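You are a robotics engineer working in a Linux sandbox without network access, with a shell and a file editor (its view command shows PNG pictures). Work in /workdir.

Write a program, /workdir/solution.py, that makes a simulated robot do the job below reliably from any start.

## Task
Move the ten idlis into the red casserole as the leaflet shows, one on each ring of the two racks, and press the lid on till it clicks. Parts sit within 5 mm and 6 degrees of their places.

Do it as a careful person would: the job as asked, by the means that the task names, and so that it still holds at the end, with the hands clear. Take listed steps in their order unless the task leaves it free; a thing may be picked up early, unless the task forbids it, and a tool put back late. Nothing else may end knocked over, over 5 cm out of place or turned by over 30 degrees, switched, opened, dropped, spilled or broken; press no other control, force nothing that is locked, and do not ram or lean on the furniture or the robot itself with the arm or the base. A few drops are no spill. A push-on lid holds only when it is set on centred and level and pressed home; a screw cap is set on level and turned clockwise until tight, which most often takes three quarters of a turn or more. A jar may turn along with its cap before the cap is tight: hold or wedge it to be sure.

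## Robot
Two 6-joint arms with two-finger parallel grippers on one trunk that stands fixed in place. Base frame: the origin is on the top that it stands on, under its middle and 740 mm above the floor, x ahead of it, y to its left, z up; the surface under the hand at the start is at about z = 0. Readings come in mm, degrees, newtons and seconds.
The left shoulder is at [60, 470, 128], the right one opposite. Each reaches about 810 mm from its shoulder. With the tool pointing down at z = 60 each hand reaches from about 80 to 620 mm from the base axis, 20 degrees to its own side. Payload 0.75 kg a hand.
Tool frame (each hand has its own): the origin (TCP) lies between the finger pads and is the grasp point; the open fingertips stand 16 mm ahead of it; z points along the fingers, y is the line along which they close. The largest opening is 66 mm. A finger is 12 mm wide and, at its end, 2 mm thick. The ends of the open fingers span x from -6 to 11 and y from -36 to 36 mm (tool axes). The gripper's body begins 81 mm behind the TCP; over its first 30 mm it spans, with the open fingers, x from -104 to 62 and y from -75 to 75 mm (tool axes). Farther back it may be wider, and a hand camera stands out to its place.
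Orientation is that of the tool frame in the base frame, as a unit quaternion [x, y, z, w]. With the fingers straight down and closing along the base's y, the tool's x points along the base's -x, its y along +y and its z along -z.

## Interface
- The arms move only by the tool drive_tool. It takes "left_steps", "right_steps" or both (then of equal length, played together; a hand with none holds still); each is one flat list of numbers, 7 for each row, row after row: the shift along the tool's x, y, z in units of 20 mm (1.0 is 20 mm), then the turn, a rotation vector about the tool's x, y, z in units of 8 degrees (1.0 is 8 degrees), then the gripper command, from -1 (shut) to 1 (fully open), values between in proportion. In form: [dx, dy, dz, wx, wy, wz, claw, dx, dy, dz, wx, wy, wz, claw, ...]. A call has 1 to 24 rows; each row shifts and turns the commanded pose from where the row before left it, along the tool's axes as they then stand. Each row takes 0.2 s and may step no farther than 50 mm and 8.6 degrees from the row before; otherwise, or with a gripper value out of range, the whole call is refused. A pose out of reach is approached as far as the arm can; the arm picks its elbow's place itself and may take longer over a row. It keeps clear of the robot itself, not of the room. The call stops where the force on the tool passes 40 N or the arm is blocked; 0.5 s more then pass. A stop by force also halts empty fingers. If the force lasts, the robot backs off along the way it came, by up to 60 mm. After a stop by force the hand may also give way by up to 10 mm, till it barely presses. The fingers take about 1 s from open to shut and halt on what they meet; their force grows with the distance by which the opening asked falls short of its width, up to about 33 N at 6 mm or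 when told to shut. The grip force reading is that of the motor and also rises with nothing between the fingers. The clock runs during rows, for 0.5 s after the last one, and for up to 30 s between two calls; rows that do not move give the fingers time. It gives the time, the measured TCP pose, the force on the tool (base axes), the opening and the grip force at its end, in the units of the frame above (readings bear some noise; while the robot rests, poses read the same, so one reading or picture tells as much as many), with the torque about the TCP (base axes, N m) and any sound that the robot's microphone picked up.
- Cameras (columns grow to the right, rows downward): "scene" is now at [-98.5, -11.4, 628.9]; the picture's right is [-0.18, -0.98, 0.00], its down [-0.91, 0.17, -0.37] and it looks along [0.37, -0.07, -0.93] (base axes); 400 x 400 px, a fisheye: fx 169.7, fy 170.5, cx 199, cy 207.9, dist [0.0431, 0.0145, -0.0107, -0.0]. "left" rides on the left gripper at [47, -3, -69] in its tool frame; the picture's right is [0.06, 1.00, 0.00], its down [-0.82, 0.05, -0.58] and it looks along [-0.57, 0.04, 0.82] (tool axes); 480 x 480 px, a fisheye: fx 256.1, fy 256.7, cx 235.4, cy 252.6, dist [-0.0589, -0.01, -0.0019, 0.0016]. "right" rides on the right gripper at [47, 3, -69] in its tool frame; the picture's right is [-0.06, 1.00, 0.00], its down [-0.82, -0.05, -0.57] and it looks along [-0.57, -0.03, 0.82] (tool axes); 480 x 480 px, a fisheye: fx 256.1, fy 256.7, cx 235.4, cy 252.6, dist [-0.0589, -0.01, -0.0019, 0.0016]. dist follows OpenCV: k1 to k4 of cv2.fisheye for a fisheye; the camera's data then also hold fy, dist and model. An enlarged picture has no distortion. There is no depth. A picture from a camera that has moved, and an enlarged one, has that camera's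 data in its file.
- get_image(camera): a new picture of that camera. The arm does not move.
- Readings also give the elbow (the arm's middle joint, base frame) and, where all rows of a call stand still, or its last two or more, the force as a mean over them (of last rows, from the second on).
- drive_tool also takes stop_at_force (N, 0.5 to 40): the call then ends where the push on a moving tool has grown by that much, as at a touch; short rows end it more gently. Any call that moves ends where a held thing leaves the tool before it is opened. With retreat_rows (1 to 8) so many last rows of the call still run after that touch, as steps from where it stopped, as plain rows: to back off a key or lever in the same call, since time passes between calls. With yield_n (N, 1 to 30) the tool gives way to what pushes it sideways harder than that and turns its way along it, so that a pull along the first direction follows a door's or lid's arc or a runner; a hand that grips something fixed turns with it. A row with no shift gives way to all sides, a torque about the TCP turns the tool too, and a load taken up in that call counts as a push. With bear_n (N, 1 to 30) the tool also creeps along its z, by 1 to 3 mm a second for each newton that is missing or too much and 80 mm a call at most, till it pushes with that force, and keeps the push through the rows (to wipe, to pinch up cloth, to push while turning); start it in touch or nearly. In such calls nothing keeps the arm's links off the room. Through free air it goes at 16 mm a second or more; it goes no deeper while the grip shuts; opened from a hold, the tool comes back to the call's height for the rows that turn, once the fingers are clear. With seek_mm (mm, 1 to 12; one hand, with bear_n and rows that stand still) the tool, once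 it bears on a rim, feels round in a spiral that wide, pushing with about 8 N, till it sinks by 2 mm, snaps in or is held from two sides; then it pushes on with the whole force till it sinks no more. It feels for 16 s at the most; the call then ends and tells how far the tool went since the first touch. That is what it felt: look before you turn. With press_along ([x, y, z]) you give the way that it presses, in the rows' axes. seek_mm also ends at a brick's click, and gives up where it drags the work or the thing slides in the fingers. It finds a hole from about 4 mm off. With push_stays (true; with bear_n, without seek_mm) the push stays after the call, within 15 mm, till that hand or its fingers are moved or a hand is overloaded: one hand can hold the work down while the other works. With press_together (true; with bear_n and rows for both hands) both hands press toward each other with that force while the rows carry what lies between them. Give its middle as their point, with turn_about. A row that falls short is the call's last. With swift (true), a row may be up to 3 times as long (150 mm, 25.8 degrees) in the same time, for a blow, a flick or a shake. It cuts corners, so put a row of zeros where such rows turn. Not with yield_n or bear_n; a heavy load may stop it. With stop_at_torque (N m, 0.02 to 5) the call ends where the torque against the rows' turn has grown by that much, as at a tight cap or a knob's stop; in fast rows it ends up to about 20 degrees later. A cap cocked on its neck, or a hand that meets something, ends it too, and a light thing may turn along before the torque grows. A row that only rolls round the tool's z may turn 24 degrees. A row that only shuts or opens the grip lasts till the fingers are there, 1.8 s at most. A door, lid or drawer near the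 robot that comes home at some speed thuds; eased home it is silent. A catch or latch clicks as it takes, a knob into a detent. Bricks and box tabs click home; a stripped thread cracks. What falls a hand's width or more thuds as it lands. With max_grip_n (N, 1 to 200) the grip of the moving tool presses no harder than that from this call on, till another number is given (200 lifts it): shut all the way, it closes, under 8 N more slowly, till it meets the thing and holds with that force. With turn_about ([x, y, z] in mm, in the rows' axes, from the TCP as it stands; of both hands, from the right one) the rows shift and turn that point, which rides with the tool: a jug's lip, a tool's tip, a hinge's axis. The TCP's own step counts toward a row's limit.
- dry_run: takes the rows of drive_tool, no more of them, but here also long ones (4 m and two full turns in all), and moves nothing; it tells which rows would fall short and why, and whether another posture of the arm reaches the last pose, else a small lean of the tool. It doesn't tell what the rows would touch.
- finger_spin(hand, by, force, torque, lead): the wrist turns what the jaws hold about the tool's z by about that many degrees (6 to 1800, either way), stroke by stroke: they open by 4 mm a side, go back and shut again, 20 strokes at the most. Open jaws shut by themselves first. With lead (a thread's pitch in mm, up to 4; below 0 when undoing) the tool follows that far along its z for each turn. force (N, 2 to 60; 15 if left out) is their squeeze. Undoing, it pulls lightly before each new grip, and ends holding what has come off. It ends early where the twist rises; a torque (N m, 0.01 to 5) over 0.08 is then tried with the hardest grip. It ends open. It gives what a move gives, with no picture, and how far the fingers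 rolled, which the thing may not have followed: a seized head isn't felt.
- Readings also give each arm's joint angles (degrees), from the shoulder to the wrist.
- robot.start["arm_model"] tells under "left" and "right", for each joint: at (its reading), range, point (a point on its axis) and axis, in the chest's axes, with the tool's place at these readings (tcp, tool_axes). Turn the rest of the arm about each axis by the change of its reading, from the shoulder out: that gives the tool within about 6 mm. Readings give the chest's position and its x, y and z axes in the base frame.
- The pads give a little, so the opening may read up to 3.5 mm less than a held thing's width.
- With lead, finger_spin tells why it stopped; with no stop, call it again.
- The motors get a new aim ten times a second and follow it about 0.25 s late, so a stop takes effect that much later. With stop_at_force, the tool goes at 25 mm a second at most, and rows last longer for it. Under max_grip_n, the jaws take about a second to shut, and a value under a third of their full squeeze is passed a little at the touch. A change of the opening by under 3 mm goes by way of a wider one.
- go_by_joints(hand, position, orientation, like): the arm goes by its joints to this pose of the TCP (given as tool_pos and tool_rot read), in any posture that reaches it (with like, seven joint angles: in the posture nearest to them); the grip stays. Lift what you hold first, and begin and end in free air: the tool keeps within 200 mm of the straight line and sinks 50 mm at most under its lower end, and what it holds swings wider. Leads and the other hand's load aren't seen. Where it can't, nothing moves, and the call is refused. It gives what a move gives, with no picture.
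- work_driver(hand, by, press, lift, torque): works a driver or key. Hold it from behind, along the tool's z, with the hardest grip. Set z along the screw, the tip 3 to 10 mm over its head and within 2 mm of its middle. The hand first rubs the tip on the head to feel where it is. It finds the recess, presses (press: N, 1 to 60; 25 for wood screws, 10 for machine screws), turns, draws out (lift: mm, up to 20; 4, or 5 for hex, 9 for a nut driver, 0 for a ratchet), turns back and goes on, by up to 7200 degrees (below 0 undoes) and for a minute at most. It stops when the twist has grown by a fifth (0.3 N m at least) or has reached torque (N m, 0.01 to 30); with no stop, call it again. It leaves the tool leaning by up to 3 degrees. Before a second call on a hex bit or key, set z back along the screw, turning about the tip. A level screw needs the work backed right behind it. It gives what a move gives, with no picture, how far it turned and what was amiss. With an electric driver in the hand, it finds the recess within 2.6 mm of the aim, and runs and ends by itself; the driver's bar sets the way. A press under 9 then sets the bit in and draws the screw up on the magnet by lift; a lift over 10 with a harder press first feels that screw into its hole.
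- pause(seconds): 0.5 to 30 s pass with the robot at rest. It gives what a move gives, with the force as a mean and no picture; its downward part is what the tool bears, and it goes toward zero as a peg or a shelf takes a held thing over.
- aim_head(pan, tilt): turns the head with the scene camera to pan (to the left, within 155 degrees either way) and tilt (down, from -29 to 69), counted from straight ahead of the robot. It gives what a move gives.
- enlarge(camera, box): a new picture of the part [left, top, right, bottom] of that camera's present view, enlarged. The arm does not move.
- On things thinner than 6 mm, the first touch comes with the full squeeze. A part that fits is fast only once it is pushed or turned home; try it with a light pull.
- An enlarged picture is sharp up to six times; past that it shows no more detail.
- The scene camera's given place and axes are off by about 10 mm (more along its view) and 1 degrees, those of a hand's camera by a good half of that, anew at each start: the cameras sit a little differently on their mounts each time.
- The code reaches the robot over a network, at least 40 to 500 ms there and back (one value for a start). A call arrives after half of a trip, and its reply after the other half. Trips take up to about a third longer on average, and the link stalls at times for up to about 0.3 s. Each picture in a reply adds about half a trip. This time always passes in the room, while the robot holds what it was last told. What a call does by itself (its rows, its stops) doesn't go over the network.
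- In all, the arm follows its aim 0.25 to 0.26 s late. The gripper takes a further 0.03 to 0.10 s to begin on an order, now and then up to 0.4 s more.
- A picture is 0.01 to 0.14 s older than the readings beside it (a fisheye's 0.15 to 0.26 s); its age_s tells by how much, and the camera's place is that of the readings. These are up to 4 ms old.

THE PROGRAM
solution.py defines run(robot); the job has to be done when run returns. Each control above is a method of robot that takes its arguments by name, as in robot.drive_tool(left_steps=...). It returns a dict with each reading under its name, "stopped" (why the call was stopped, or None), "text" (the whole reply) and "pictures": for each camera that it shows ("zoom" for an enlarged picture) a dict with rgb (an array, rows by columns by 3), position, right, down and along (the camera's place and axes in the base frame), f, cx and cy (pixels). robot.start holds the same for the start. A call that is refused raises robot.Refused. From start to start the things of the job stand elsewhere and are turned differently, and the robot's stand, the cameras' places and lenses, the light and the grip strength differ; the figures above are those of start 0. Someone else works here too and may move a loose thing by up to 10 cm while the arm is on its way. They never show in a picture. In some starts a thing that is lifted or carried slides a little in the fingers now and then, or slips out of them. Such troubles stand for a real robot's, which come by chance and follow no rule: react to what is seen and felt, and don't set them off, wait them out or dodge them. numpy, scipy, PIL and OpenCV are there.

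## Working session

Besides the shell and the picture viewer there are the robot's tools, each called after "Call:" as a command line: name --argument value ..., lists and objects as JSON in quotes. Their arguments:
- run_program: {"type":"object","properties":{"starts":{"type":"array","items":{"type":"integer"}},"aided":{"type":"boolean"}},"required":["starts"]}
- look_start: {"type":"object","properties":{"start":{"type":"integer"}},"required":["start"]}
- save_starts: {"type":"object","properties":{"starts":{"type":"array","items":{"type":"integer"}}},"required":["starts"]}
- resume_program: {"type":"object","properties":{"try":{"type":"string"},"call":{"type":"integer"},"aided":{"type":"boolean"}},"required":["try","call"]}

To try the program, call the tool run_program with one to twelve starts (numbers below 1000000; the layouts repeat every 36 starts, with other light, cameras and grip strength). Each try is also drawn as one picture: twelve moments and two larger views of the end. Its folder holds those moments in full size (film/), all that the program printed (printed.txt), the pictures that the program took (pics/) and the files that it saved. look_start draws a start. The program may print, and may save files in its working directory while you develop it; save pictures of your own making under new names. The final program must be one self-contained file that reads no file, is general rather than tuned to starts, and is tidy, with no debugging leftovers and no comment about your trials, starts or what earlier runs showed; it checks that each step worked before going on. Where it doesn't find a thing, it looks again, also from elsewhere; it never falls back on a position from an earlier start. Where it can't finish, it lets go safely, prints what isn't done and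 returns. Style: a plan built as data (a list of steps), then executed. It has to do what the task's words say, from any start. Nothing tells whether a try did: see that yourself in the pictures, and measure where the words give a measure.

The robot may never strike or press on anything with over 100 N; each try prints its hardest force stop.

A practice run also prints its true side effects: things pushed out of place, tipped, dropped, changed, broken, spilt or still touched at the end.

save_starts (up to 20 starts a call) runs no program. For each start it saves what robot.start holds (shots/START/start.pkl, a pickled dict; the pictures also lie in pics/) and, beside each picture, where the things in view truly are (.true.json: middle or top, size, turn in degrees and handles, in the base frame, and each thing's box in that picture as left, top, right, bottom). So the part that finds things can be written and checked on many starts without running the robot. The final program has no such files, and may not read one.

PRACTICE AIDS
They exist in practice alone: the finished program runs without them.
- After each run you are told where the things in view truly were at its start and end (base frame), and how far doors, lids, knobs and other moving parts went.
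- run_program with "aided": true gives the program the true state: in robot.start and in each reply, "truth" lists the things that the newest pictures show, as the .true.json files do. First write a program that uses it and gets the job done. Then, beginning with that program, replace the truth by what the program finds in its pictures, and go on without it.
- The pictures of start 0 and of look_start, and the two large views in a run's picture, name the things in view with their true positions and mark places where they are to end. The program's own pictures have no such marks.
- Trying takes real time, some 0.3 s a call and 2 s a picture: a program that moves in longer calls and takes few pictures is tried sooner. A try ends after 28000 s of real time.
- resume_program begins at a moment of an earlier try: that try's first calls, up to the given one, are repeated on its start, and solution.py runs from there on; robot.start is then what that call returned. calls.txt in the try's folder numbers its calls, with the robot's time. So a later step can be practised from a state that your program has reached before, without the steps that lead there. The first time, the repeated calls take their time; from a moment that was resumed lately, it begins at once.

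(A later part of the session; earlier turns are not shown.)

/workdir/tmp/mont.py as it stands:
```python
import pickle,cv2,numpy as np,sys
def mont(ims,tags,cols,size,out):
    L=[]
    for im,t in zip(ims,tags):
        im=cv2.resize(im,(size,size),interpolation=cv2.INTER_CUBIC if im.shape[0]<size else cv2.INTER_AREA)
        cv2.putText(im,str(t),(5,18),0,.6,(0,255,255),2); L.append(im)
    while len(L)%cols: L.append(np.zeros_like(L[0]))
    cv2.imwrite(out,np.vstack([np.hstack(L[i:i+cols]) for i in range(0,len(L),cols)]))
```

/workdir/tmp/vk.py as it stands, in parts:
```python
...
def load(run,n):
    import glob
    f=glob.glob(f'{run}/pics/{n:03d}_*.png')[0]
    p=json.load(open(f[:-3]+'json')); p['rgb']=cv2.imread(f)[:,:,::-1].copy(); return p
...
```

Call:
run_program --starts '[108,109,110,111,112,113,114,115,116,117,118,119]' --aided false

```text
start 108: the program ran to its end; ended at 804 s after 506 calls; force stops 0; side effects: none; picture: runs/034_start108/film.png
truly, at the start (base frame, mm): red casserole middle [307.0, -172.0, 45.0], turned -87.0 degrees; small rack middle [321.0, -433.0, 16.0], turned -96.0 degrees; small idli middle [664.0, 161.0, 12.0], turned 39.0 degrees; small idli middle [334.0, 162.0, 17.0], turned -23.0 degrees; small idli middle [155.0, 151.0, 12.0], turned -45.0 degrees; small idli middle [266.0, 69.0, 17.0], turned 111.0 degrees; small idli middle [185.0, 260.0, 12.0], turned -139.0 degrees; large rack middle [601.0, -535.0, 16.0], turned -152.0 degrees; small idli middle [504.0, 33.0, 12.0], turned 48.0 degrees; small idli middle [644.0, 328.0, 12.0], turned 89.0 degrees; small idli middle [461.0, 414.0, 12.0], turned 58.0 degrees; small idli middle [456.0, 199.0, 17.0], turned 86.0 degrees; small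 idli middle [506.0, -90.0, 12.0], turned 90.0 degrees; red lid middle [254.0, -700.0, 27.0], turned 95.0 degrees; muslin-lined steamer plate middle [315.0, 105.0, 17.0], turned -90.0 degrees; muslin-lined steamer plate middle [505.0, 235.0, 17.0], turned -90.0 degrees
truly, at the end (base frame, mm): red casserole middle [307.0, -171.0, 45.0], turned -87.0 degrees; small idli middle [254.0, -208.0, 63.0], turned 49.0 degrees; large rack middle [305.0, -171.0, 62.0], turned -90.0 degrees; small idli middle [253.0, -133.0, 63.0], turned -12.0 degrees; small idli middle [324.0, -231.0, 63.0], turned -48.0 degrees; red lid middle [307.0, -171.0, 109.0], turned -164.0 degrees; muslin-lined steamer plate middle [505.0, 235.0, 17.0], turned -90.0 degrees; muslin-lined steamer plate middle [316.0, 105.0, 17.0], turned -90.0 degrees
While trying to lay idli 1 of 5 on the small rack: the right arm was held up (stopped in row 9 (right hand): the held thing left the tool; the commanded pose is now the measured one)
While trying to lay idli 1 of 5 on the small rack: the right hand does not get down to its place
While trying to lay idli 1 of 5 on the small rack: the right arm was held up (stopped in row 4 (right hand): the held thing left the tool; the commanded pose is now the measured one)

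start 109: the program ran to its end; ended at 860 s after 538 calls; force stops 0; side effects: none; picture: runs/034_start109/film.png
truly, at the start (base frame, mm): red casserole middle [399.0, -145.0, 45.0], turned -86.0 degrees; small rack middle [291.0, -401.0, 16.0], turned -86.0 degrees; small idli middle [376.0, 105.0, 17.0], turned -90.0 degrees; small idli middle [529.0, 384.0, 12.0], turned -98.0 degrees; small idli middle [144.0, 11.0, 12.0], turned -156.0 degrees; small idli middle [161.0, 219.0, 12.0], turned 171.0 degrees; small idli middle [334.0, 47.0, 17.0], turned 178.0 degrees; large rack middle [551.0, -527.0, 16.0], turned -93.0 degrees; small idli middle [647.0, 302.0, 12.0], turned 106.0 degrees; small idli middle [406.0, 383.0, 12.0], turned 86.0 degrees; small idli middle [281.0, 310.0, 12.0], turned 122.0 degrees; small idli middle [498.0, 47.0, 12.0], turned 155.0 degrees; small idli middle [699.0, 134.0, 12.0], turned -178.0 degrees; red lid middle [281.0, -677.0, 27.0], turned -103.0 degrees; muslin-lined steamer plate middle [315.0, 105.0, 17.0], turned -90.0 degrees; muslin-lined steamer plate middle [505.0, 235.0, 17.0], turned -90.0 degrees
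truly, at the end (base frame, mm): red casserole middle [399.0, -145.0, 45.0], turned -86.0 degrees; large rack middle [398.0, -143.0, 62.0], turned -19.0 degrees; small idli middle [462.0, -145.0, 63.0], turned -100.0 degrees; small idli middle [347.0, -179.0, 63.0], turned -111.0 degrees; small idli middle [346.0, -105.0, 63.0], turned 44.0 degrees; red lid middle [399.0, -145.0, 109.0], turned -18.0 degrees; muslin-lined steamer plate middle [505.0, 235.0, 17.0], turned -90.0 degrees; muslin-lined steamer plate middle [315.0, 106.0, 17.0], turned -90.0 degrees
While trying to set the small rack on the casserole's floor: the small rack is not where it was

start 110: the program ran to its end; ended at 938 s after 561 calls; force stops 0; side effects: none; picture: runs/034_start110/film.png
truly, at the start (base frame, mm): red casserole middle [350.0, -150.0, 45.0], turned -90.0 degrees; small rack middle [260.0, -413.0, 16.0], turned 165.0 degrees; small idli middle [103.0, -18.0, 12.0], turned -95.0 degrees; small idli middle [157.0, 245.0, 12.0], turned -57.0 degrees; small idli middle [266.0, 141.0, 17.0], turned 44.0 degrees; small idli middle [189.0, 31.0, 12.0], turned 129.0 degrees; small idli middle [465.0, 29.0, 12.0], turned 151.0 degrees; large rack middle [575.0, -594.0, 16.0], turned -132.0 degrees; small idli middle [669.0, 286.0, 12.0], turned -153.0 degrees; small idli middle [445.0, 387.0, 12.0], turned 74.0 degrees; small idli middle [245.0, 250.0, 12.0], turned 87.0 degrees; small idli middle [653.0, 194.0, 12.0], turned -1.0 degrees; small idli middle [524.0, 177.0, 17.0], turned 153.0 degrees; red lid middle [239.0, -695.0, 27.0], turned -3.0 degrees; muslin-lined steamer plate middle [315.0, 105.0, 17.0], turned -90.0 degrees; leaflet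 middle [630.0, -122.0, 133.0], turned -94.0 degrees
truly, at the end (base frame, mm): red casserole middle [350.0, -150.0, 45.0], turned -90.0 degrees; large rack middle [348.0, -150.0, 62.0], turned -90.0 degrees; small idli middle [412.0, -150.0, 63.0], turned 52.0 degrees; small idli middle [297.0, -186.0, 63.0], turned 102.0 degrees; small idli middle [298.0, -112.0, 63.0], turned 178.0 degrees; red lid middle [350.0, -150.0, 109.0], turned 95.0 degrees; muslin-lined steamer plate middle [505.0, 235.0, 17.0], turned -90.0 degrees; muslin-lined steamer plate middle [315.0, 105.0, 17.0], turned -90.0 degrees
While trying to lay idli 1 of 5 on the small rack: the right hand has no room to take the idli
While trying to lay idli 2 of 5 on the small rack: the idli is not where it was
While trying to lay idli 5 of 5 on the large rack: the right hand has no room to take the idli
While trying to lay idli 5 of 5 on the large rack: the right hand has no room to take the idli

start 111: the program ran to its end; ended at 830 s after 469 calls; force stops 0; side effects: none; picture: runs/034_start111/film.png
truly, at the start (base frame, mm): red casserole middle [317.0, -154.0, 45.0], turned -88.0 degrees; small rack middle [249.0, -410.0, 16.0], turned -98.0 degrees; small idli middle [427.0, 22.0, 12.0], turned -179.0 degrees; small idli middle [503.0, -105.0, 12.0], turned -55.0 degrees; small idli middle [110.0, 181.0, 12.0], turned -10.0 degrees; small idli middle [143.0, -72.0, 12.0], turned -91.0 degrees; small idli middle [334.0, 47.0, 17.0], turned 178.0 degrees; large rack middle [562.0, -500.0, 16.0], turned -92.0 degrees; small idli middle [621.0, 145.0, 12.0], turned -130.0 degrees; small idli middle [624.0, 338.0, 12.0], turned 137.0 degrees; small idli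 middle [281.0, 259.0, 12.0], turned 44.0 degrees; small idli middle [353.0, 379.0, 12.0], turned 43.0 degrees; small idli middle [505.0, 71.0, 12.0], turned 6.0 degrees; red lid middle [316.0, -692.0, 27.0], turned -87.0 degrees; muslin-lined steamer plate middle [315.0, 105.0, 17.0], turned -90.0 degrees; muslin-lined steamer plate middle [505.0, 235.0, 17.0], turned -90.0 degrees
truly, at the end (base frame, mm): red casserole middle [317.0, -154.0, 45.0], turned -88.0 degrees; large rack middle [318.0, -152.0, 62.0], turned -18.0 degrees; small idli middle [267.0, -190.0, 63.0], turned 146.0 degrees; small idli middle [339.0, -211.0, 63.0], turned -103.0 degrees; small idli middle [265.0, -114.0, 63.0], turned -169.0 degrees; red lid middle [317.0, -154.0, 109.0], turned 3.0 degrees; muslin-lined steamer plate middle [505.0, 235.0, 17.0], turned -90.0 degrees; muslin-lined steamer plate middle [315.0, 105.0, 17.0], turned -90.0 degrees
While trying to lay idli 3 of 5 on the small rack: the idli is not where it was

start 112: the program ran to its end; ended at 1018 s after 549 calls; force stops 0; side effects: none; picture: runs/034_start112/film.png
truly, at the start (base frame, mm): red casserole middle [327.0, -87.0, 45.0], turned -88.0 degrees; small rack middle [314.0, -337.0, 16.0], turned -1.0 degrees; small idli middle [496.0, -32.0, 12.0], turned -174.0 degrees; small idli middle [334.0, 212.0, 17.0], turned -23.0 degrees; small idli middle [166.0, 179.0, 12.0], turned -98.0 degrees; small idli middle [297.0, 318.0, 12.0], turned 96.0 degrees; small idli middle [334.0, 97.0, 17.0], turned 178.0 degrees; large rack middle [622.0, -540.0, 16.0], turned -90.0 degrees; small idli middle [674.0, 393.0, 12.0], turned -82.0 degrees; small idli middle [550.0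, 134.0, 12.0], turned -57.0 degrees; small idli middle [406.0, 423.0, 12.0], turned -69.0 degrees; small idli middle [456.0, 249.0, 17.0], turned 86.0 degrees; small idli middle [615.0, 237.0, 14.0], turned -140.0 degrees; red lid middle [346.0, -598.0, 27.0], turned -179.0 degrees; muslin-lined steamer plate middle [315.0, 155.0, 17.0], turned -90.0 degrees; leaflet middle [648.0, -149.0, 133.0], turned -89.0 degrees
truly, at the end (base frame, mm): red casserole middle [327.0, -87.0, 45.0], turned -88.0 degrees; small idli middle [390.0, -86.0, 63.0], turned 89.0 degrees; large rack middle [327.0, -87.0, 62.0], turned -18.0 degrees; small idli middle [275.0, -48.0, 63.0], turned -141.0 degrees; small idli middle [276.0, -124.0, 63.0], turned -88.0 degrees; red lid middle [327.0, -87.0, 109.0], turned -101.0 degrees; muslin-lined steamer plate middle [504.0, 285.0, 17.0], turned -90.0 degrees; muslin-lined steamer plate middle [315.0, 155.0, 17.0], turned -90.0 degrees

start 113: the program ran to its end; ended at 1715 s after 933 calls; force stops 0; side effects: none; picture: runs/034_start113/film.png
truly, at the start (base frame, mm): red casserole middle [366.0, -154.0, 45.0], turned -92.0 degrees; small rack middle [335.0, -405.0, 16.0], turned -89.0 degrees; small idli middle [291.0, 265.0, 12.0], turned -42.0 degrees; small idli middle [334.0, 163.0, 17.0], turned -23.0 degrees; small idli middle [266.0, 141.0, 17.0], turned 44.0 degrees; small idli middle [134.0, 68.0, 12.0], turned 59.0 degrees; small idli middle [334.0, 47.0, 17.0], turned 178.0 degrees; large rack middle [593.0, -534.0, 16.0], turned 74.0 degrees; small idli middle [463.0, 20.0, 12.0], turned -172.0 degrees; small idli middle [660.0, 145.0, 12.0], turned -158.0 degrees; small idli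 middle [375.0, 361.0, 12.0], turned -178.0 degrees; small idli middle [697.0, 240.0, 12.0], turned 33.0 degrees; small idli middle [501.0, 107.0, 12.0], turned 83.0 degrees; red lid middle [261.0, -676.0, 27.0], turned -76.0 degrees; muslin-lined steamer plate middle [315.0, 105.0, 17.0], turned -90.0 degrees; muslin-lined steamer plate middle [505.0, 235.0, 17.0], turned -90.0 degrees
truly, at the end (base frame, mm): red casserole middle [366.0, -154.0, 45.0], turned -92.0 degrees; large rack middle [364.0, -154.0, 62.0], turned 126.0 degrees; small idli middle [463.0, 20.0, 12.0], turned -172.0 degrees; small idli middle [383.0, -95.0, 63.0], turned 73.0 degrees; small idli middle [314.0, -192.0, 63.0], turned -165.0 degrees; small idli middle [386.0, -215.0, 63.0], turned 141.0 degrees; small idli middle [313.0, -118.0, 63.0], turned 60.0 degrees; red lid middle [261.0, -676.0, 27.0], turned -76.0 degrees; muslin-lined steamer plate middle [505.0, 235.0, 17.0], turned -90.0 degrees; muslin-lined steamer plate middle [315.0, 105.0, 17.0], turned -90.0 degrees
While trying to lay idli 5 of 5 on the small rack: the right hand has no room to take the idli
While trying to lay idli 5 of 5 on the large rack: the right hand has no room to take the idli
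While trying to lay idli 5 of 5 on the large rack: the right hand has no room to take the idli
While trying to lay idli 5 of 5 on the large rack: the right hand has no room to take the idli
While trying to lay idli 5 of 5 on the large rack: the right hand has no room to take the idli
While trying to lay idli 5 of 5 on the large rack: the right hand has no room to take the idli
While trying to lay idli 5 of 5 on the large rack: no idli is to be seen within reach
While trying to lay idli 5 of 5 on the large rack: no idli is to be seen within reach
While trying to lay idli 5 of 5 on the large rack: no idli is to be seen within reach
While trying to lay idli 5 of 5 on the large rack: no idli is to be seen within reach
While trying to lay idli 5 of 5 on the large rack: no idli is to be seen within reach
Not done: lay idli 5 of 5 on the large rack
Not done: set the lid on
Not done: press the lid till it clicks

start 114: the program ran to its end; ended at 909 s after 471 calls; force stops 0; side effects: none; picture: runs/034_start114/film.png
truly, at the start (base frame, mm): red casserole middle [225.0, -152.0, 45.0], turned 82.0 degrees; small rack middle [260.0, -425.0, 16.0], turned -91.0 degrees; small idli middle [376.0, 105.0, 17.0], turned -90.0 degrees; small idli middle [95.0, 60.0, 12.0], turned -56.0 degrees; small idli middle [444.0, -1.0, 12.0], turned -156.0 degrees; small idli middle [437.0, -210.0, 12.0], turned 71.0 degrees; small idli middle [148.0, 169.0, 12.0], turned -52.0 degrees; large rack middle [605.0, -603.0, 16.0], turned -12.0 degrees; small idli middle [527.0, 289.0, 17.0], turned 47.0 degrees; small idli middle [705.0, 252.0, 12.0], turned -45.0 degrees; small idli middle [239.0, 258.0, 12.0], turned 72.0 degrees; small idli middle [635.0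, 131.0, 12.0], turned -1.0 degrees; small idli middle [440.0, -109.0, 12.0], turned 128.0 degrees; red lid middle [256.0, -702.0, 27.0], turned 70.0 degrees; muslin-lined steamer plate middle [315.0, 105.0, 17.0], turned -90.0 degrees; muslin-lined steamer plate middle [505.0, 235.0, 17.0], turned -90.0 degrees
truly, at the end (base frame, mm): red casserole middle [225.0, -152.0, 45.0], turned 82.0 degrees; large rack middle [226.0, -153.0, 62.0], turned 54.0 degrees; small idli middle [246.0, -213.0, 63.0], turned 51.0 degrees; small idli middle [176.0, -116.0, 63.0], turned 6.0 degrees; red lid middle [225.0, -152.0, 109.0], turned -175.0 degrees; muslin-lined steamer plate middle [505.0, 235.0, 17.0], turned -90.0 degrees; muslin-lined steamer plate middle [315.0, 105.0, 17.0], turned -90.0 degrees
While trying to lay idli 1 of 5 on the large rack: the idli is not where it was

start 115: the program ran to its end; ended at 894 s after 525 calls; force stops 0; side effects: none; picture: runs/034_start115/film.png
truly, at the start (base frame, mm): red casserole middle [403.0, -148.0, 45.0], turned -174.0 degrees; small rack middle [305.0, -416.0, 16.0], turned 9.0 degrees; small idli middle [274.0, 268.0, 12.0], turned -79.0 degrees; small idli middle [334.0, 162.0, 17.0], turned -23.0 degrees; small idli middle [81.0, 60.0, 12.0], turned 90.0 degrees; small idli middle [266.0, 69.0, 17.0], turned 111.0 degrees; small idli middle [157.0, -35.0, 12.0], turned 115.0 degrees; large rack middle [608.0, -525.0, 16.0], turned 91.0 degrees; small idli middle [361.0, 281.0, 12.0], turned 81.0 degrees; small idli middle [683.0, 309.0, 12.0], turned -63.0 degrees; small idli middle [502.0, 62.0, 12.0], turned -18.0 degrees; small idli middle [456.0, 199.0, 17.0], turned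 86.0 degrees; small idli middle [644.0, 140.0, 12.0], turned 31.0 degrees; red lid middle [275.0, -678.0, 27.0], turned -85.0 degrees; muslin-lined steamer plate middle [315.0, 105.0, 17.0], turned -90.0 degrees; muslin-lined steamer plate middle [505.0, 235.0, 17.0], turned -90.0 degrees
truly, at the end (base frame, mm): red casserole middle [327.0, -134.0, 45.0], turned -174.0 degrees; large rack middle [328.0, -134.0, 62.0], turned 126.0 degrees; small idli middle [392.0, -133.0, 63.0], turned 63.0 degrees; small idli middle [277.0, -96.0, 63.0], turned -80.0 degrees; red lid middle [327.0, -134.0, 109.0], turned 11.0 degrees; muslin-lined steamer plate middle [505.0, 235.0, 17.0], turned -90.0 degrees; muslin-lined steamer plate middle [315.0, 105.0, 17.0], turned -90.0 degrees
While trying to find the things and calibrate the arms: the casserole has been moved
While trying to lay idli 1 of 5 on the large rack: the right arm was held up (stopped in row 4 (right hand): the held thing left the tool; the commanded pose is now the measured one)

start 116: the program ran to its end; ended at 844 s after 522 calls; force stops 0; side effects: none; picture: runs/034_start116/film.png
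truly, at the start (base frame, mm): red casserole middle [399.0, -146.0, 45.0], turned -94.0 degrees; small rack middle [315.0, -405.0, 16.0], turned -90.0 degrees; small idli middle [498.0, 53.0, 12.0], turned -169.0 degrees; small idli middle [161.0, 200.0, 12.0], turned -82.0 degrees; small idli middle [167.0, 26.0, 12.0], turned -108.0 degrees; small idli middle [253.0, 292.0, 12.0], turned -70.0 degrees; small idli middle [334.0, 47.0, 17.0], turned 178.0 degrees; large rack middle [592.0, -545.0, 16.0], turned -162.0 degrees; small idli middle [697.0, 299.0, 12.0], turned 20.0 degrees; small idli middle [524.0, 292.0, 17.0], turned -48.0 degrees; small idli middle [456.0, 270.0, 17.0], turned 19.0 degrees; small idli middle [456.0, 199.0, 17.0], turned 86.0 degrees; small idli middle [723.0, 196.0, 12.0], turned 107.0 degrees; red lid middle [268.0, -658.0, 27.0], turned -83.0 degrees; muslin-lined steamer plate middle [315.0, 105.0, 17.0], turned -90.0 degrees; muslin-lined steamer plate middle [505.0, 235.0, 17.0], turned -90.0 degrees
truly, at the end (base frame, mm): red casserole middle [399.0, -146.0, 45.0], turned -94.0 degrees; large rack middle [399.0, -146.0, 62.0], turned -90.0 degrees; small idli middle [463.0, -145.0, 63.0], turned 122.0 degrees; small idli middle [348.0, -182.0, 63.0], turned 19.0 degrees; small idli middle [347.0, -109.0, 63.0], turned 75.0 degrees; red lid middle [399.0, -146.0, 110.0], turned 2.0 degrees; muslin-lined steamer plate middle [506.0, 235.0, 17.0], turned -90.0 degrees; muslin-lined steamer plate middle [314.0, 106.0, 17.0], turned -91.0 degrees
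While trying to lay idli 2 of 5 on the small rack: the right arm was held up (stopped in row 4 (right hand): the held thing left the tool; the commanded pose is now the measured one)
While trying to lay idli 3 of 5 on the small rack: the left arm was held up (stopped in row 8 (left hand): the held thing left the tool; the commanded pose is now the measured one)

start 117: the program ran to its end; ended at 832 s after 464 calls; force stops 0; side effects: none; picture: runs/034_start117/film.png
truly, at the start (base frame, mm): red casserole middle [239.0, -97.0, 45.0], turned 90.0 degrees; small rack middle [307.0, -343.0, 16.0], turned -85.0 degrees; small idli middle [414.0, 3.0, 12.0], turned -163.0 degrees; small idli middle [260.0, 357.0, 12.0], turned 179.0 degrees; small idli middle [157.0, 92.0, 12.0], turned 109.0 degrees; small idli middle [183.0, 257.0, 12.0], turned -28.0 degrees; small idli middle [506.0, -101.0, 12.0], turned -170.0 degrees; large rack middle [602.0, -521.0, 16.0], turned -9.0 degrees; small idli middle [657.0, 370.0, 12.0], turned -6.0 degrees; small idli middle [452.0, 469.0, 12.0], turned 25.0 degrees; small idli middle [372.0, 360.0, 12.0], turned 138.0 degrees; small idli middle [503.0, -7.0, 12.0], turned -33.0 degrees; small idli middle [623.0, 191.0, 12.0], turned -59.0 degrees; red lid middle [238.0, -628.0, 27.0], turned 0.0 degrees; muslin-lined steamer plate middle [315.0, 155.0, 17.0], turned -90.0 degrees; muslin-lined steamer plate middle [505.0, 285.0, 17.0], turned -90.0 degrees
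truly, at the end (base frame, mm): red casserole middle [239.0, -97.0, 45.0], turned 90.0 degrees; large rack middle [241.0, -98.0, 62.0], turned 54.0 degrees; small idli middle [263.0, -159.0, 63.0], turned 156.0 degrees; red lid middle [239.0, -97.0, 109.0], turned 108.0 degrees; muslin-lined steamer plate middle [505.0, 285.0, 17.0], turned -90.0 degrees; muslin-lined steamer plate middle [315.0, 155.0, 17.0], turned -90.0 degrees

start 118: the program ran to its end; ended at 907 s after 528 calls; force stops 0; side effects: none; picture: runs/034_start118/film.png
truly, at the start (base frame, mm): red casserole middle [343.0, -113.0, 45.0], turned -89.0 degrees; small rack middle [251.0, -363.0, 16.0], turned -95.0 degrees; small idli middle [269.0, 332.0, 12.0], turned -135.0 degrees; small idli middle [113.0, 94.0, 12.0], turned 4.0 degrees; small idli middle [71.0, 233.0, 12.0], turned -118.0 degrees; small idli middle [78.0, -93.0, 12.0], turned 62.0 degrees; small idli middle [430.0, 76.0, 12.0], turned 105.0 degrees; large rack middle [539.0, -426.0, 16.0], turned -85.0 degrees; small idli middle [391.0, 500.0, 12.0], turned -9.0 degrees; small idli middle [474.0, 342.0, 17.0], turned -48.0 degrees; small idli middle [406.0, 320.0, 17.0], turned 19.0 degrees; small idli middle [672.0, 209.0, 12.0], turned 97.0 degrees; small idli middle [474.0, 227.0, 17.0], turned 153.0 degrees; red lid middle [276.0, -621.0, 27.0], turned -90.0 degrees; leaflet middle [596.0, -61.0, 133.0], turned -89.0 degrees; muslin-lined steamer plate middle [265.0, 155.0, 17.0], turned -90.0 degrees
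truly, at the end (base frame, mm): red casserole middle [343.0, -113.0, 45.0], turned -89.0 degrees; large rack middle [342.0, -112.0, 62.0], turned -18.0 degrees; small idli middle [407.0, -112.0, 63.0], turned -10.0 degrees; small idli middle [290.0, -149.0, 63.0], turned -95.0 degrees; small idli middle [290.0, -74.0, 63.0], turned -23.0 degrees; red lid middle [343.0, -113.0, 109.0], turned -6.0 degrees; muslin-lined steamer plate middle [455.0, 285.0, 17.0], turned -90.0 degrees; muslin-lined steamer plate middle [265.0, 155.0, 17.0], turned -90.0 degrees
While trying to lay idli 3 of 5 on the small rack: the idli is not where it was

start 119: the program ran to its end; ended at 2426 s after 1353 calls; force stops 0; side effects: none; picture: runs/034_start119/film.png
truly, at the start (base frame, mm): red casserole middle [350.0, -150.0, 45.0], turned -90.0 degrees; small rack middle [238.0, -397.0, 16.0], turned -91.0 degrees; small idli middle [154.0, -122.0, 12.0], turned 88.0 degrees; small idli middle [241.0, 271.0, 12.0], turned -85.0 degrees; small idli middle [137.0, 174.0, 12.0], turned -53.0 degrees; small idli middle [476.0, 81.0, 12.0], turned -159.0 degrees; small idli middle [525.0, -234.0, 12.0], turned 62.0 degrees; large rack middle [633.0, -516.0, 16.0], turned -4.0 degrees; small idli middle [343.0, 289.0, 12.0], turned -161.0 degrees; small idli middle [618.0, 381.0, 12.0], turned 152.0 degrees; small idli middle [402.0, 400.0, 12.0], turned -112.0 degrees; small idli middle [642.0, 203.0, 12.0], turned -103.0 degrees; small idli middle [527.0, -27.0, 12.0], turned 88.0 degrees; red lid middle [312.0, -665.0, 27.0], turned -96.0 degrees; muslin-lined steamer plate middle [315.0, 105.0, 17.0], turned -90.0 degrees; muslin-lined steamer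 plate middle [505.0, 235.0, 17.0], turned -90.0 degrees
truly, at the end (base frame, mm): red casserole middle [396.0, -109.0, 45.0], turned -91.0 degrees; small idli middle [417.0, -169.0, 63.0], turned -101.0 degrees; large rack middle [398.0, -108.0, 62.0], turned 54.0 degrees; small idli middle [418.0, -46.0, 63.0], turned -33.0 degrees; small idli middle [345.0, -69.0, 63.0], turned 146.0 degrees; small idli middle [346.0, -145.0, 63.0], turned -73.0 degrees; small idli middle [527.0, -27.0, 12.0], turned 88.0 degrees; red lid middle [312.0, -665.0, 27.0], turned -96.0 degrees; muslin-lined steamer plate middle [505.0, 235.0, 17.0], turned -90.0 degrees; muslin-lined steamer plate middle [315.0, 105.0, 17.0], turned -90.0 degrees
While trying to find the things and calibrate the arms: the casserole has been moved
While trying to lay idli 5 of 5 on the large rack: no idli is to be seen within reach
While trying to lay idli 5 of 5 on the large rack: no idli is to be seen within reach
While trying to lay idli 5 of 5 on the large rack: no idli is to be seen within reach
While trying to lay idli 5 of 5 on the large rack: no idli is to be seen within reach
While trying to lay idli 5 of 5 on the large rack: no idli is to be seen within reach
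While trying to lay idli 5 of 5 on the large rack: no idli is to be seen within reach
While trying to lay idli 5 of 5 on the large rack: no idli is to be seen within reach
While trying to lay idli 5 of 5 on the large rack: no idli is to be seen within reach
While trying to lay idli 5 of 5 on the large rack: no idli is to be seen within reach
While trying to lay idli 5 of 5 on the large rack: no idli is to be seen within reach
Not done: lay idli 5 of 5 on the large rack
Not done: set the lid on
Not done: press the lid till it clicks
```

View /workdir/runs/034_start119/film.png

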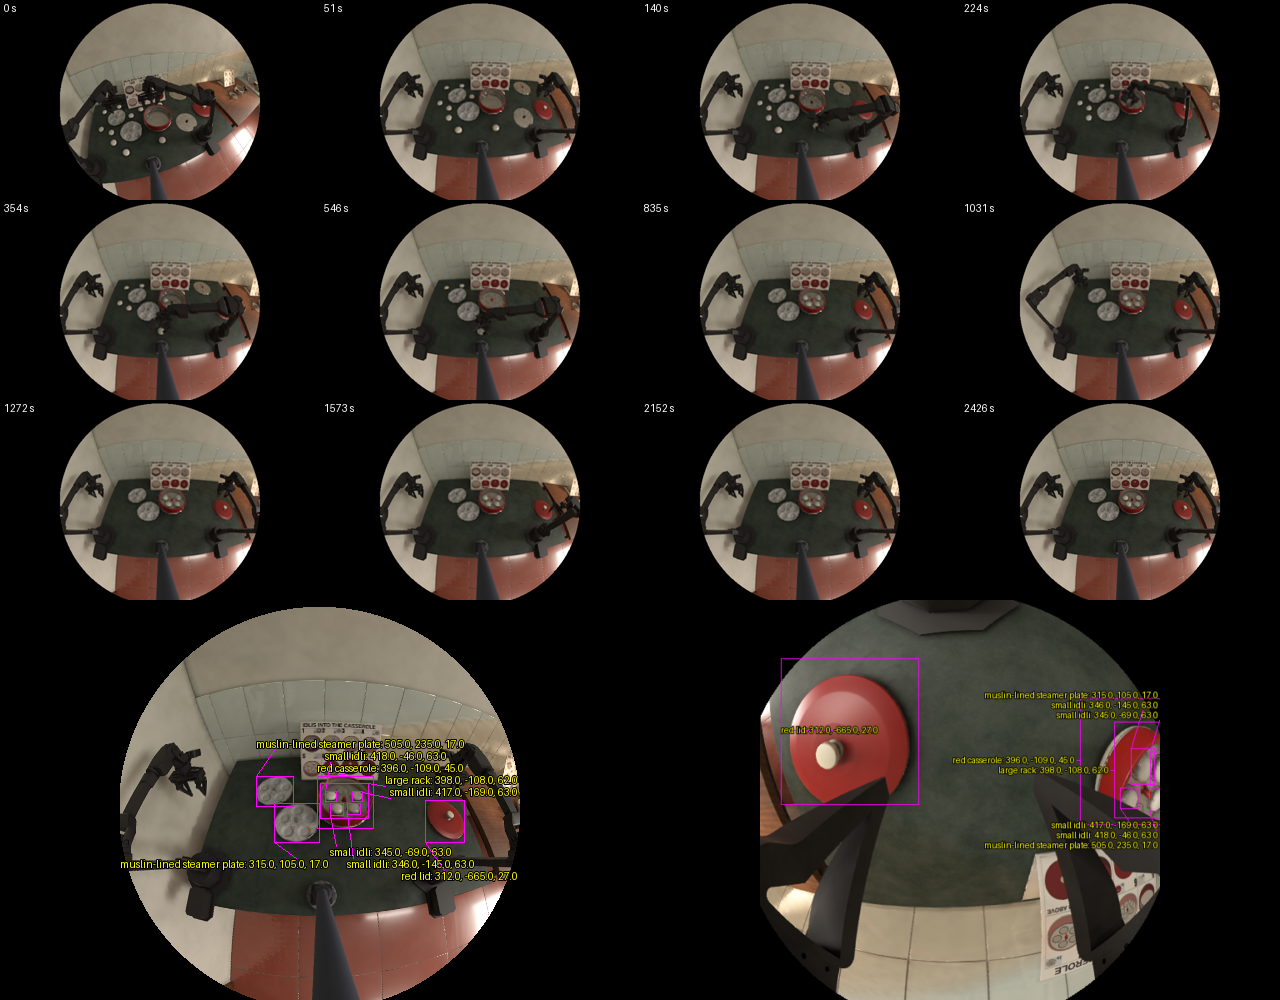

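```bash
cd /workdir; ls runs/034_start119 runs/034_start119/film; ls runs/034_start119/pics | wc -l; ls runs/034_start119/pics | tail -8; sed -n '470,560p' runs/034_start119/calls.txt | cut -c1-110; cat tmp/pics.py; cat tmp/m11.py
```

```text
runs/034_start119:
calls.txt
film
film.png
pics
printed.txt
solution.py

runs/034_start119/film:
00_0s.png
01_51s.png
02_140s.png
03_224s.png
04_354s.png
05_546s.png
06_835s.png
07_1031s.png
08_1272s.png
09_1573s.png
10_2152s.png
11_2426s.png
1200
993_right.json
993_right.png
995_right.json
995_right.png
997_right.json
997_right.png
999_right.json
999_right.png
470 793.6 s drive_tool
471 793.7 s get_image
472 797.2 s drive_tool
473 797.4 s enlarge
474 797.7 s enlarge
475 798.1 s enlarge
476 798.4 s enlarge
477 803.3 s drive_tool
478 803.5 s enlarge
479 803.8 s enlarge
480 804.1 s enlarge
481 804.5 s enlarge
482 809.3 s drive_tool
483 812.8 s drive_tool
484 813.0 s enlarge
485 813.3 s enlarge
486 813.6 s enlarge
487 813.9 s enlarge
488 818.0 s drive_tool
489 818.1 s get_image
490 820.1 s drive_tool
491 820.2 s get_image
492 822.8 s drive_tool
493 823.0 s get_image
494 825.7 s drive_tool
495 825.9 s get_image
496 828.8 s drive_tool
497 829.0 s get_image
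498 830.9 s drive_tool
499 831.1 s get_image
500 835.2 s drive_tool
501 840.7 s drive_tool
502 840.9 s get_image
503 846.4 s drive_tool
504 846.5 s get_image
505 848.9 s drive_tool
506 849.0 s get_image
507 852.1 s drive_tool
508 857.6 s drive_tool
509 859.7 s drive_tool
510 859.9 s get_image
511 865.6 s drive_tool
512 867.7 s drive_tool
513 870.0 s drive_tool
514 870.1 s get_image
515 872.4 s drive_tool
516 872.6 s get_image
517 875.9 s drive_tool
518 881.5 s drive_tool
519 882.4 s drive_tool
520 882.6 s get_image
521 885.2 s drive_tool
522 885.4 s get_image
523 890.7 s drive_tool
524 894.6 s drive_tool
525 894.8 s get_image
526 898.9 s drive_tool
527 903.0 s drive_tool
528 903.1 s get_image
529 906.0 s drive_tool
530 906.2 s get_image
531 908.7 s drive_tool
532 908.8 s enlarge
533 909.1 s get_image
534 913.6 s drive_tool
535 913.8 s get_image
536 917.0 s drive_tool
537 917.2 s get_image
538 919.7 s drive_tool
539 919.9 s get_image
540 924.6 s drive_tool
541 924.8 s get_image
542 929.2 s drive_tool
543 929.4 s get_image
544 931.7 s drive_tool
545 931.9 s get_image
546 937.4 s drive_tool
547 937.5 s get_image
548 940.8 s drive_tool
549 941.0 s get_image
550 943.2 s drive_tool
551 943.4 s get_image
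552 945.8 s pause
553 949.0 s drive_tool
554 949.2 s enlarge
555 949.5 s enlarge
556 949.8 s enlarge
557 950.1 s enlarge
558 955.1 s drive_tool
559 955.2 s get_image
560 959.2 s drive_tool
import sys,pickle; sys.path.insert(0,'/workdir/tmp')
from mont import *
run=sys.argv[1]; s,c=pickle.load(open(f'/workdir/runs/{run}/calls.pkl','rb'))
P=[(i,k,p) for i,(n,_,r) in enumerate(c,1) for k,p in (r.get('pictures') or {}).items()]
sel=sys.argv[2]
if ':' in sel:
    a,b=[int(x) if x else None for x in sel.split(':')]; P=P[a:b]
elif '-' in sel:
    a,b=[int(x) for x in sel.split('-')]; P=[p for p in P if a<=p[0]<=b]
else: P=[p for p in P if p[0] in [int(x) for x in sel.split(',')]]
cols=int(sys.argv[3]) if len(sys.argv)>3 else 4; size=int(sys.argv[4]) if len(sys.argv)>4 else 360
mont([np.ascontiguousarray(np.uint8(p['rgb'])[...,::-1]) for _,_,p in P],[f'{i} {k}' for i,k,_ in P],min(cols,len(P)),size,'/workdir/tmp/a.png')
# development only: for resumed runs; builds a start from new pictures
_run = run
def run(robot):
    robot = Spy(robot)
    start = dict(robot.pause(seconds=0.5)); start['pictures'] = {c: robot.get_image(camera=c)['pictures'][c] for c in ('scene', 'left', 'right')}
    robot.start = start
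    try:
        _run(robot)
    except Exception:
        import traceback; print(traceback.format_exc()[-900:])
    print(NOW(robot), len(robot.calls), 'calls')
    DUMP(robot)
_bears = World.bears
World.bears = lambda self, kind, count: count == 5 or _bears(self, kind, count)
PLAN[:] = [step for step in PLAN if 'idli' not in step.title]
ATTEMPTS = 8
```

```bash
cd /workdir && cat tmp/mont.py; cat > tmp/pm.py <<'EOF'
import sys, glob; sys.path.insert(0,'/workdir/tmp')
from mont import *
import cv2
run=sys.argv[1]; fs=[]
for n in sys.argv[2].split(','):
    fs+=sorted(glob.glob(f'/workdir/runs/{run}/pics/{int(n):03d}_*.png'))
cols=int(sys.argv[3]) if len(sys.argv)>3 else 4; size=int(sys.argv[4]) if len(sys.argv)>4 else 360
mont([cv2.imread(f) for f in fs],[f.split('/')[-1] for f in fs],min(cols,len(fs)),size,'/workdir/tmp/a.png')
EOF
python tmp/pm.py 034_start119 489,491,493,495,497,499 3 420; cat runs/034_start119/pics/489_*.json; ls runs/034_start119/pics | grep -c true
```

```text
import pickle,cv2,numpy as np,sys
def mont(ims,tags,cols,size,out):
    L=[]
    for im,t in zip(ims,tags):
        im=cv2.resize(im,(size,size),interpolation=cv2.INTER_CUBIC if im.shape[0]<size else cv2.INTER_AREA)
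        cv2.putText(im,str(t),(5,18),0,.6,(0,255,255),2); L.append(im)
    while len(L)%cols: L.append(np.zeros_like(L[0]))
    cv2.imwrite(out,np.vstack([np.hstack(L[i:i+cols]) for i in range(0,len(L),cols)]))
{"position": [-79.2, -0.0, 645.3], "right": [-0.0006, -1.0, 0.0], "down": [-0.8191, 0.0005, -0.5737], "along": [0.5737, -0.0004, -0.8191], "f": 276.4, "cx": 7.1, "cy": 251.5, "age_s": 0.216}0
```

View /workdir/tmp/a.png

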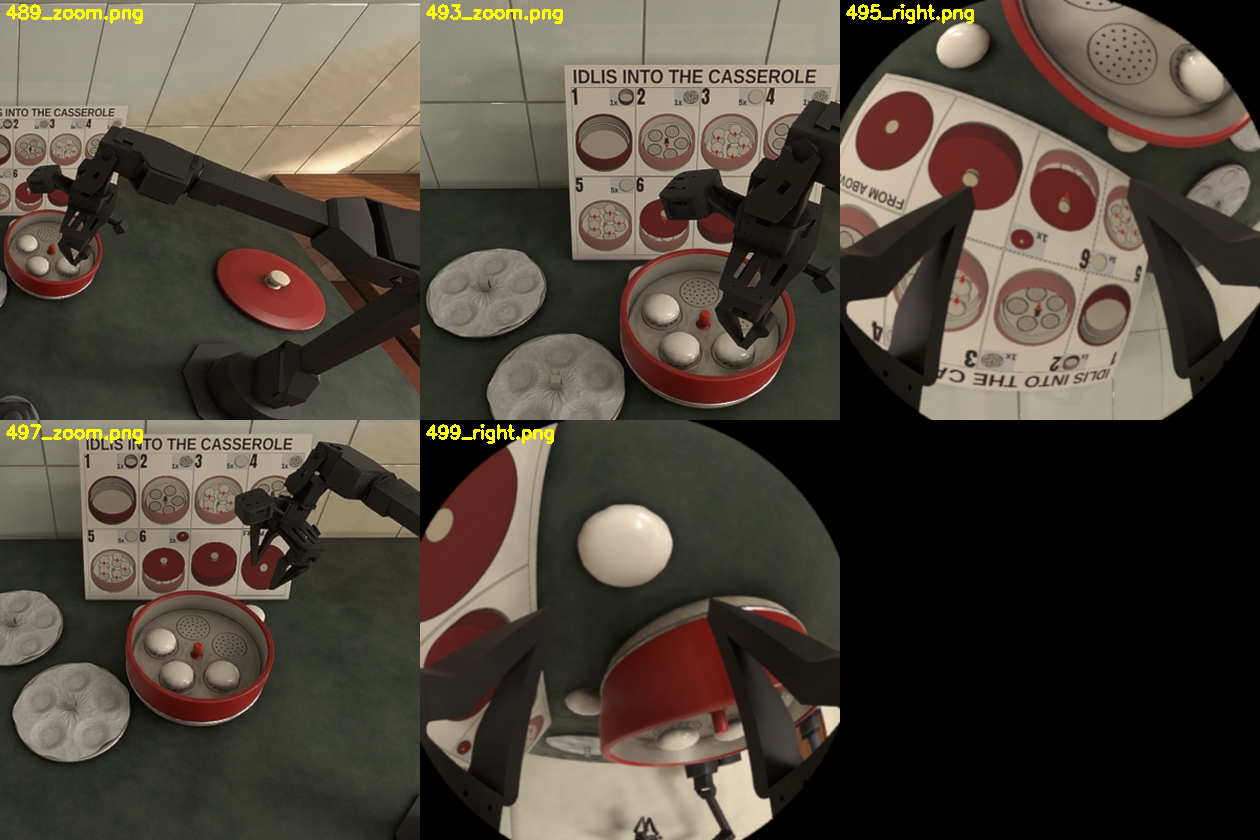

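```bash
cd /workdir && cat > tmp/near.py <<'EOF'
import sys, glob, json, numpy as np
run=sys.argv[1]; P=np.array([float(x) for x in sys.argv[2].split(',')]); lo=int(sys.argv[3]); hi=int(sys.argv[4])
for f in sorted(glob.glob(f'/workdir/runs/{run}/pics/*.json'), key=lambda f:int(f.split('/')[-1].split('_')[0])):
    n=int(f.split('/')[-1].split('_')[0])
    if 'zoom' in f or 'scene' in f or not lo<=n<=hi: continue
    j=json.load(open(f)); d=P-np.array(j['position']); a=np.degrees(np.arccos(d@np.array(j['along'])/np.linalg.norm(d)))
    if a<50 and np.linalg.norm(d)<400: print(f.split('/')[-1], np.round(j['position']), round(np.linalg.norm(d)), round(a))
EOF
python tmp/near.py 034_start119 527,-27,12 500 700; echo; python tmp/near.py 034_start113 463,20,12 200 700; cat runs/034_start113/printed.txt | head -5
```

```text
501_right.json [ 542. -298.   99.] 285 21
506_right.json [ 545. -299.  108.] 289 18
538_right.json [ 478. -179.  239.] 277 29
540_right.json [ 468. -267.  262.] 352 31
542_right.json [399. -84. 222.] 253 31
546_right.json [288. -51. 236.] 328 41
581_right.json [ 364. -132.  253.] 309 10
588_right.json [ 383. -286.  262.] 388 26
611_right.json [ 376. -137.  265.] 315 9
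630_right.json [ 477. -179.  235.] 275 29
632_right.json [ 466. -265.  260.] 349 31
634_right.json [400. -86. 214.] 246 30
638_right.json [291. -49. 239.] 328 42
672_right.json [ 365. -131.  251.] 307 11
679_right.json [ 386. -287.  258.] 384 27

223_right.json [407. -16. 135.] 140 26
231_right.json [ 341. -179.  265.] 344 11
235_left.json [243. 308. 134.] 382 27
237_left.json [243. 306. 100.] 371 31
242_left.json [242. 309. 106.] 376 30
267_right.json [ 372. -159.  190.] 269 45
276_right.json [ 370. -156.  190.] 267 44
278_right.json [ 343. -179.  266.] 344 11
291_right.json [ 325. -195.  220.] 330 11
299_right.json [ 324. -194.  223.] 331 11
303_left.json [483. 169. 134.] 194 16
305_left.json [486. 168.  99.] 174 22
310_left.json [489. 170. 105.] 179 21
387_right.json [ 267. -230.  193.] 366 20
389_right.json [ 268. -230.  160.] 350 24
394_right.json [ 267. -226.  167.] 350 23
397_right.json [ 270. -224.  234.] 382 16
404_right.json [ 270. -223.  236.] 383 17
440_right.json [ 350. -146.  226.] 293 4
448_right.json [ 349. -145.  228.] 295 4
495_right.json [407. -15. 134.] 139 26
503_right.json [ 341. -180.  264.] 344 12
507_right.json [407. -15. 138.] 142 27
516_right.json [ 341. -179.  264.] 344 11
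520_right.json [406. -16. 132.] 138 25
528_right.json [ 341. -180.  264.] 344 11
532_right.json [407. -16. 138.] 143 27
541_right.json [ 342. -181.  264.] 344 12
545_right.json [406. -16. 135.] 140 26
553_right.json [ 341. -180.  264.] 344 12
572_right.json [ 445. -217.  235.] 326 40
576_right.json [389. -99. 235.] 263 22
580_right.json [271. -62. 250.] 317 26
606_right.json [351.  -6. 217.] 235 44
614_right.json [ 378. -137.  251.] 299 12
642_right.json [ 341. -182.  265.] 346 12
661_right.json [ 445. -218.  236.] 327 40
665_right.json [387. -99. 236.] 265 22
669_right.json [270. -63. 252.] 319 26
695_right.json [348.  -7. 217.] 237 43
While trying to lay idli 5 of 5 on the small rack: the right hand has no room to take the idli
While trying to lay idli 5 of 5 on the large rack: the right hand has no room to take the idli
While trying to lay idli 5 of 5 on the large rack: the right hand has no room to take the idli
While trying to lay idli 5 of 5 on the large rack: the right hand has no room to take the idli
While trying to lay idli 5 of 5 on the large rack: the right hand has no room to take the idli
```

```bash
cd /workdir && python - <<'EOF'
import sys; sys.path.insert(0,'tmp')
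from mont import *
fs=['034_start119/pics/538_right.png','034_start119/pics/542_right.png','034_start119/pics/546_right.png','034_start113/pics/223_right.png','034_start113/pics/303_left.png','034_start113/pics/495_right.png']
mont([cv2.imread('runs/'+f) for f in fs],[f[4:12]+f.split('/')[-1] for f in fs],3,420,'tmp/a.png')
EOF
ls runs/034_start113/pics | grep png | sed -n '1,40p' | tr '\n' ' '; cat tmp/replay.py
```

```text
000_left.png 000_right.png 000_scene.png 005_scene.png 006_zoom.png 007_zoom.png 008_zoom.png 009_zoom.png 011_left.png 014_left.png 017_left.png 019_zoom.png 020_left.png 023_left.png 027_right.png 029_right.png 032_zoom.png 033_right.png 036_right.png 038_right.png 041_zoom.png 042_zoom.png 043_zoom.png 044_zoom.png 047_right.png 049_zoom.png 051_right.png 054_right.png 060_right.png 063_zoom.png 064_right.png 074_right.png 078_right.png 080_right.png 086_right.png 089_zoom.png 090_right.png 100_right.png 102_zoom.png 104_right.png import sys, pickle, importlib.util, os
class Refused(Exception): pass
class End(BaseException): pass
class Replay:
    Refused = Refused
    def __init__(self, run):
        self.start, self.todo = pickle.load(open(f'/workdir/runs/{run}/calls.pkl', 'rb')); self.i = 0
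    def __getattr__(self, name):
        def call(**k):
            if self.i >= len(self.todo): raise End()
            n, _, r = self.todo[self.i]; self.i += 1
            if n != name: raise End(f'diverged at {self.i}: {name} for {n}')
            return r
        return call
def load(path):
    spec = importlib.util.spec_from_file_location('sol', path); m = importlib.util.module_from_spec(spec); sys.modules['sol'] = m; spec.loader.exec_module(m); return m
```

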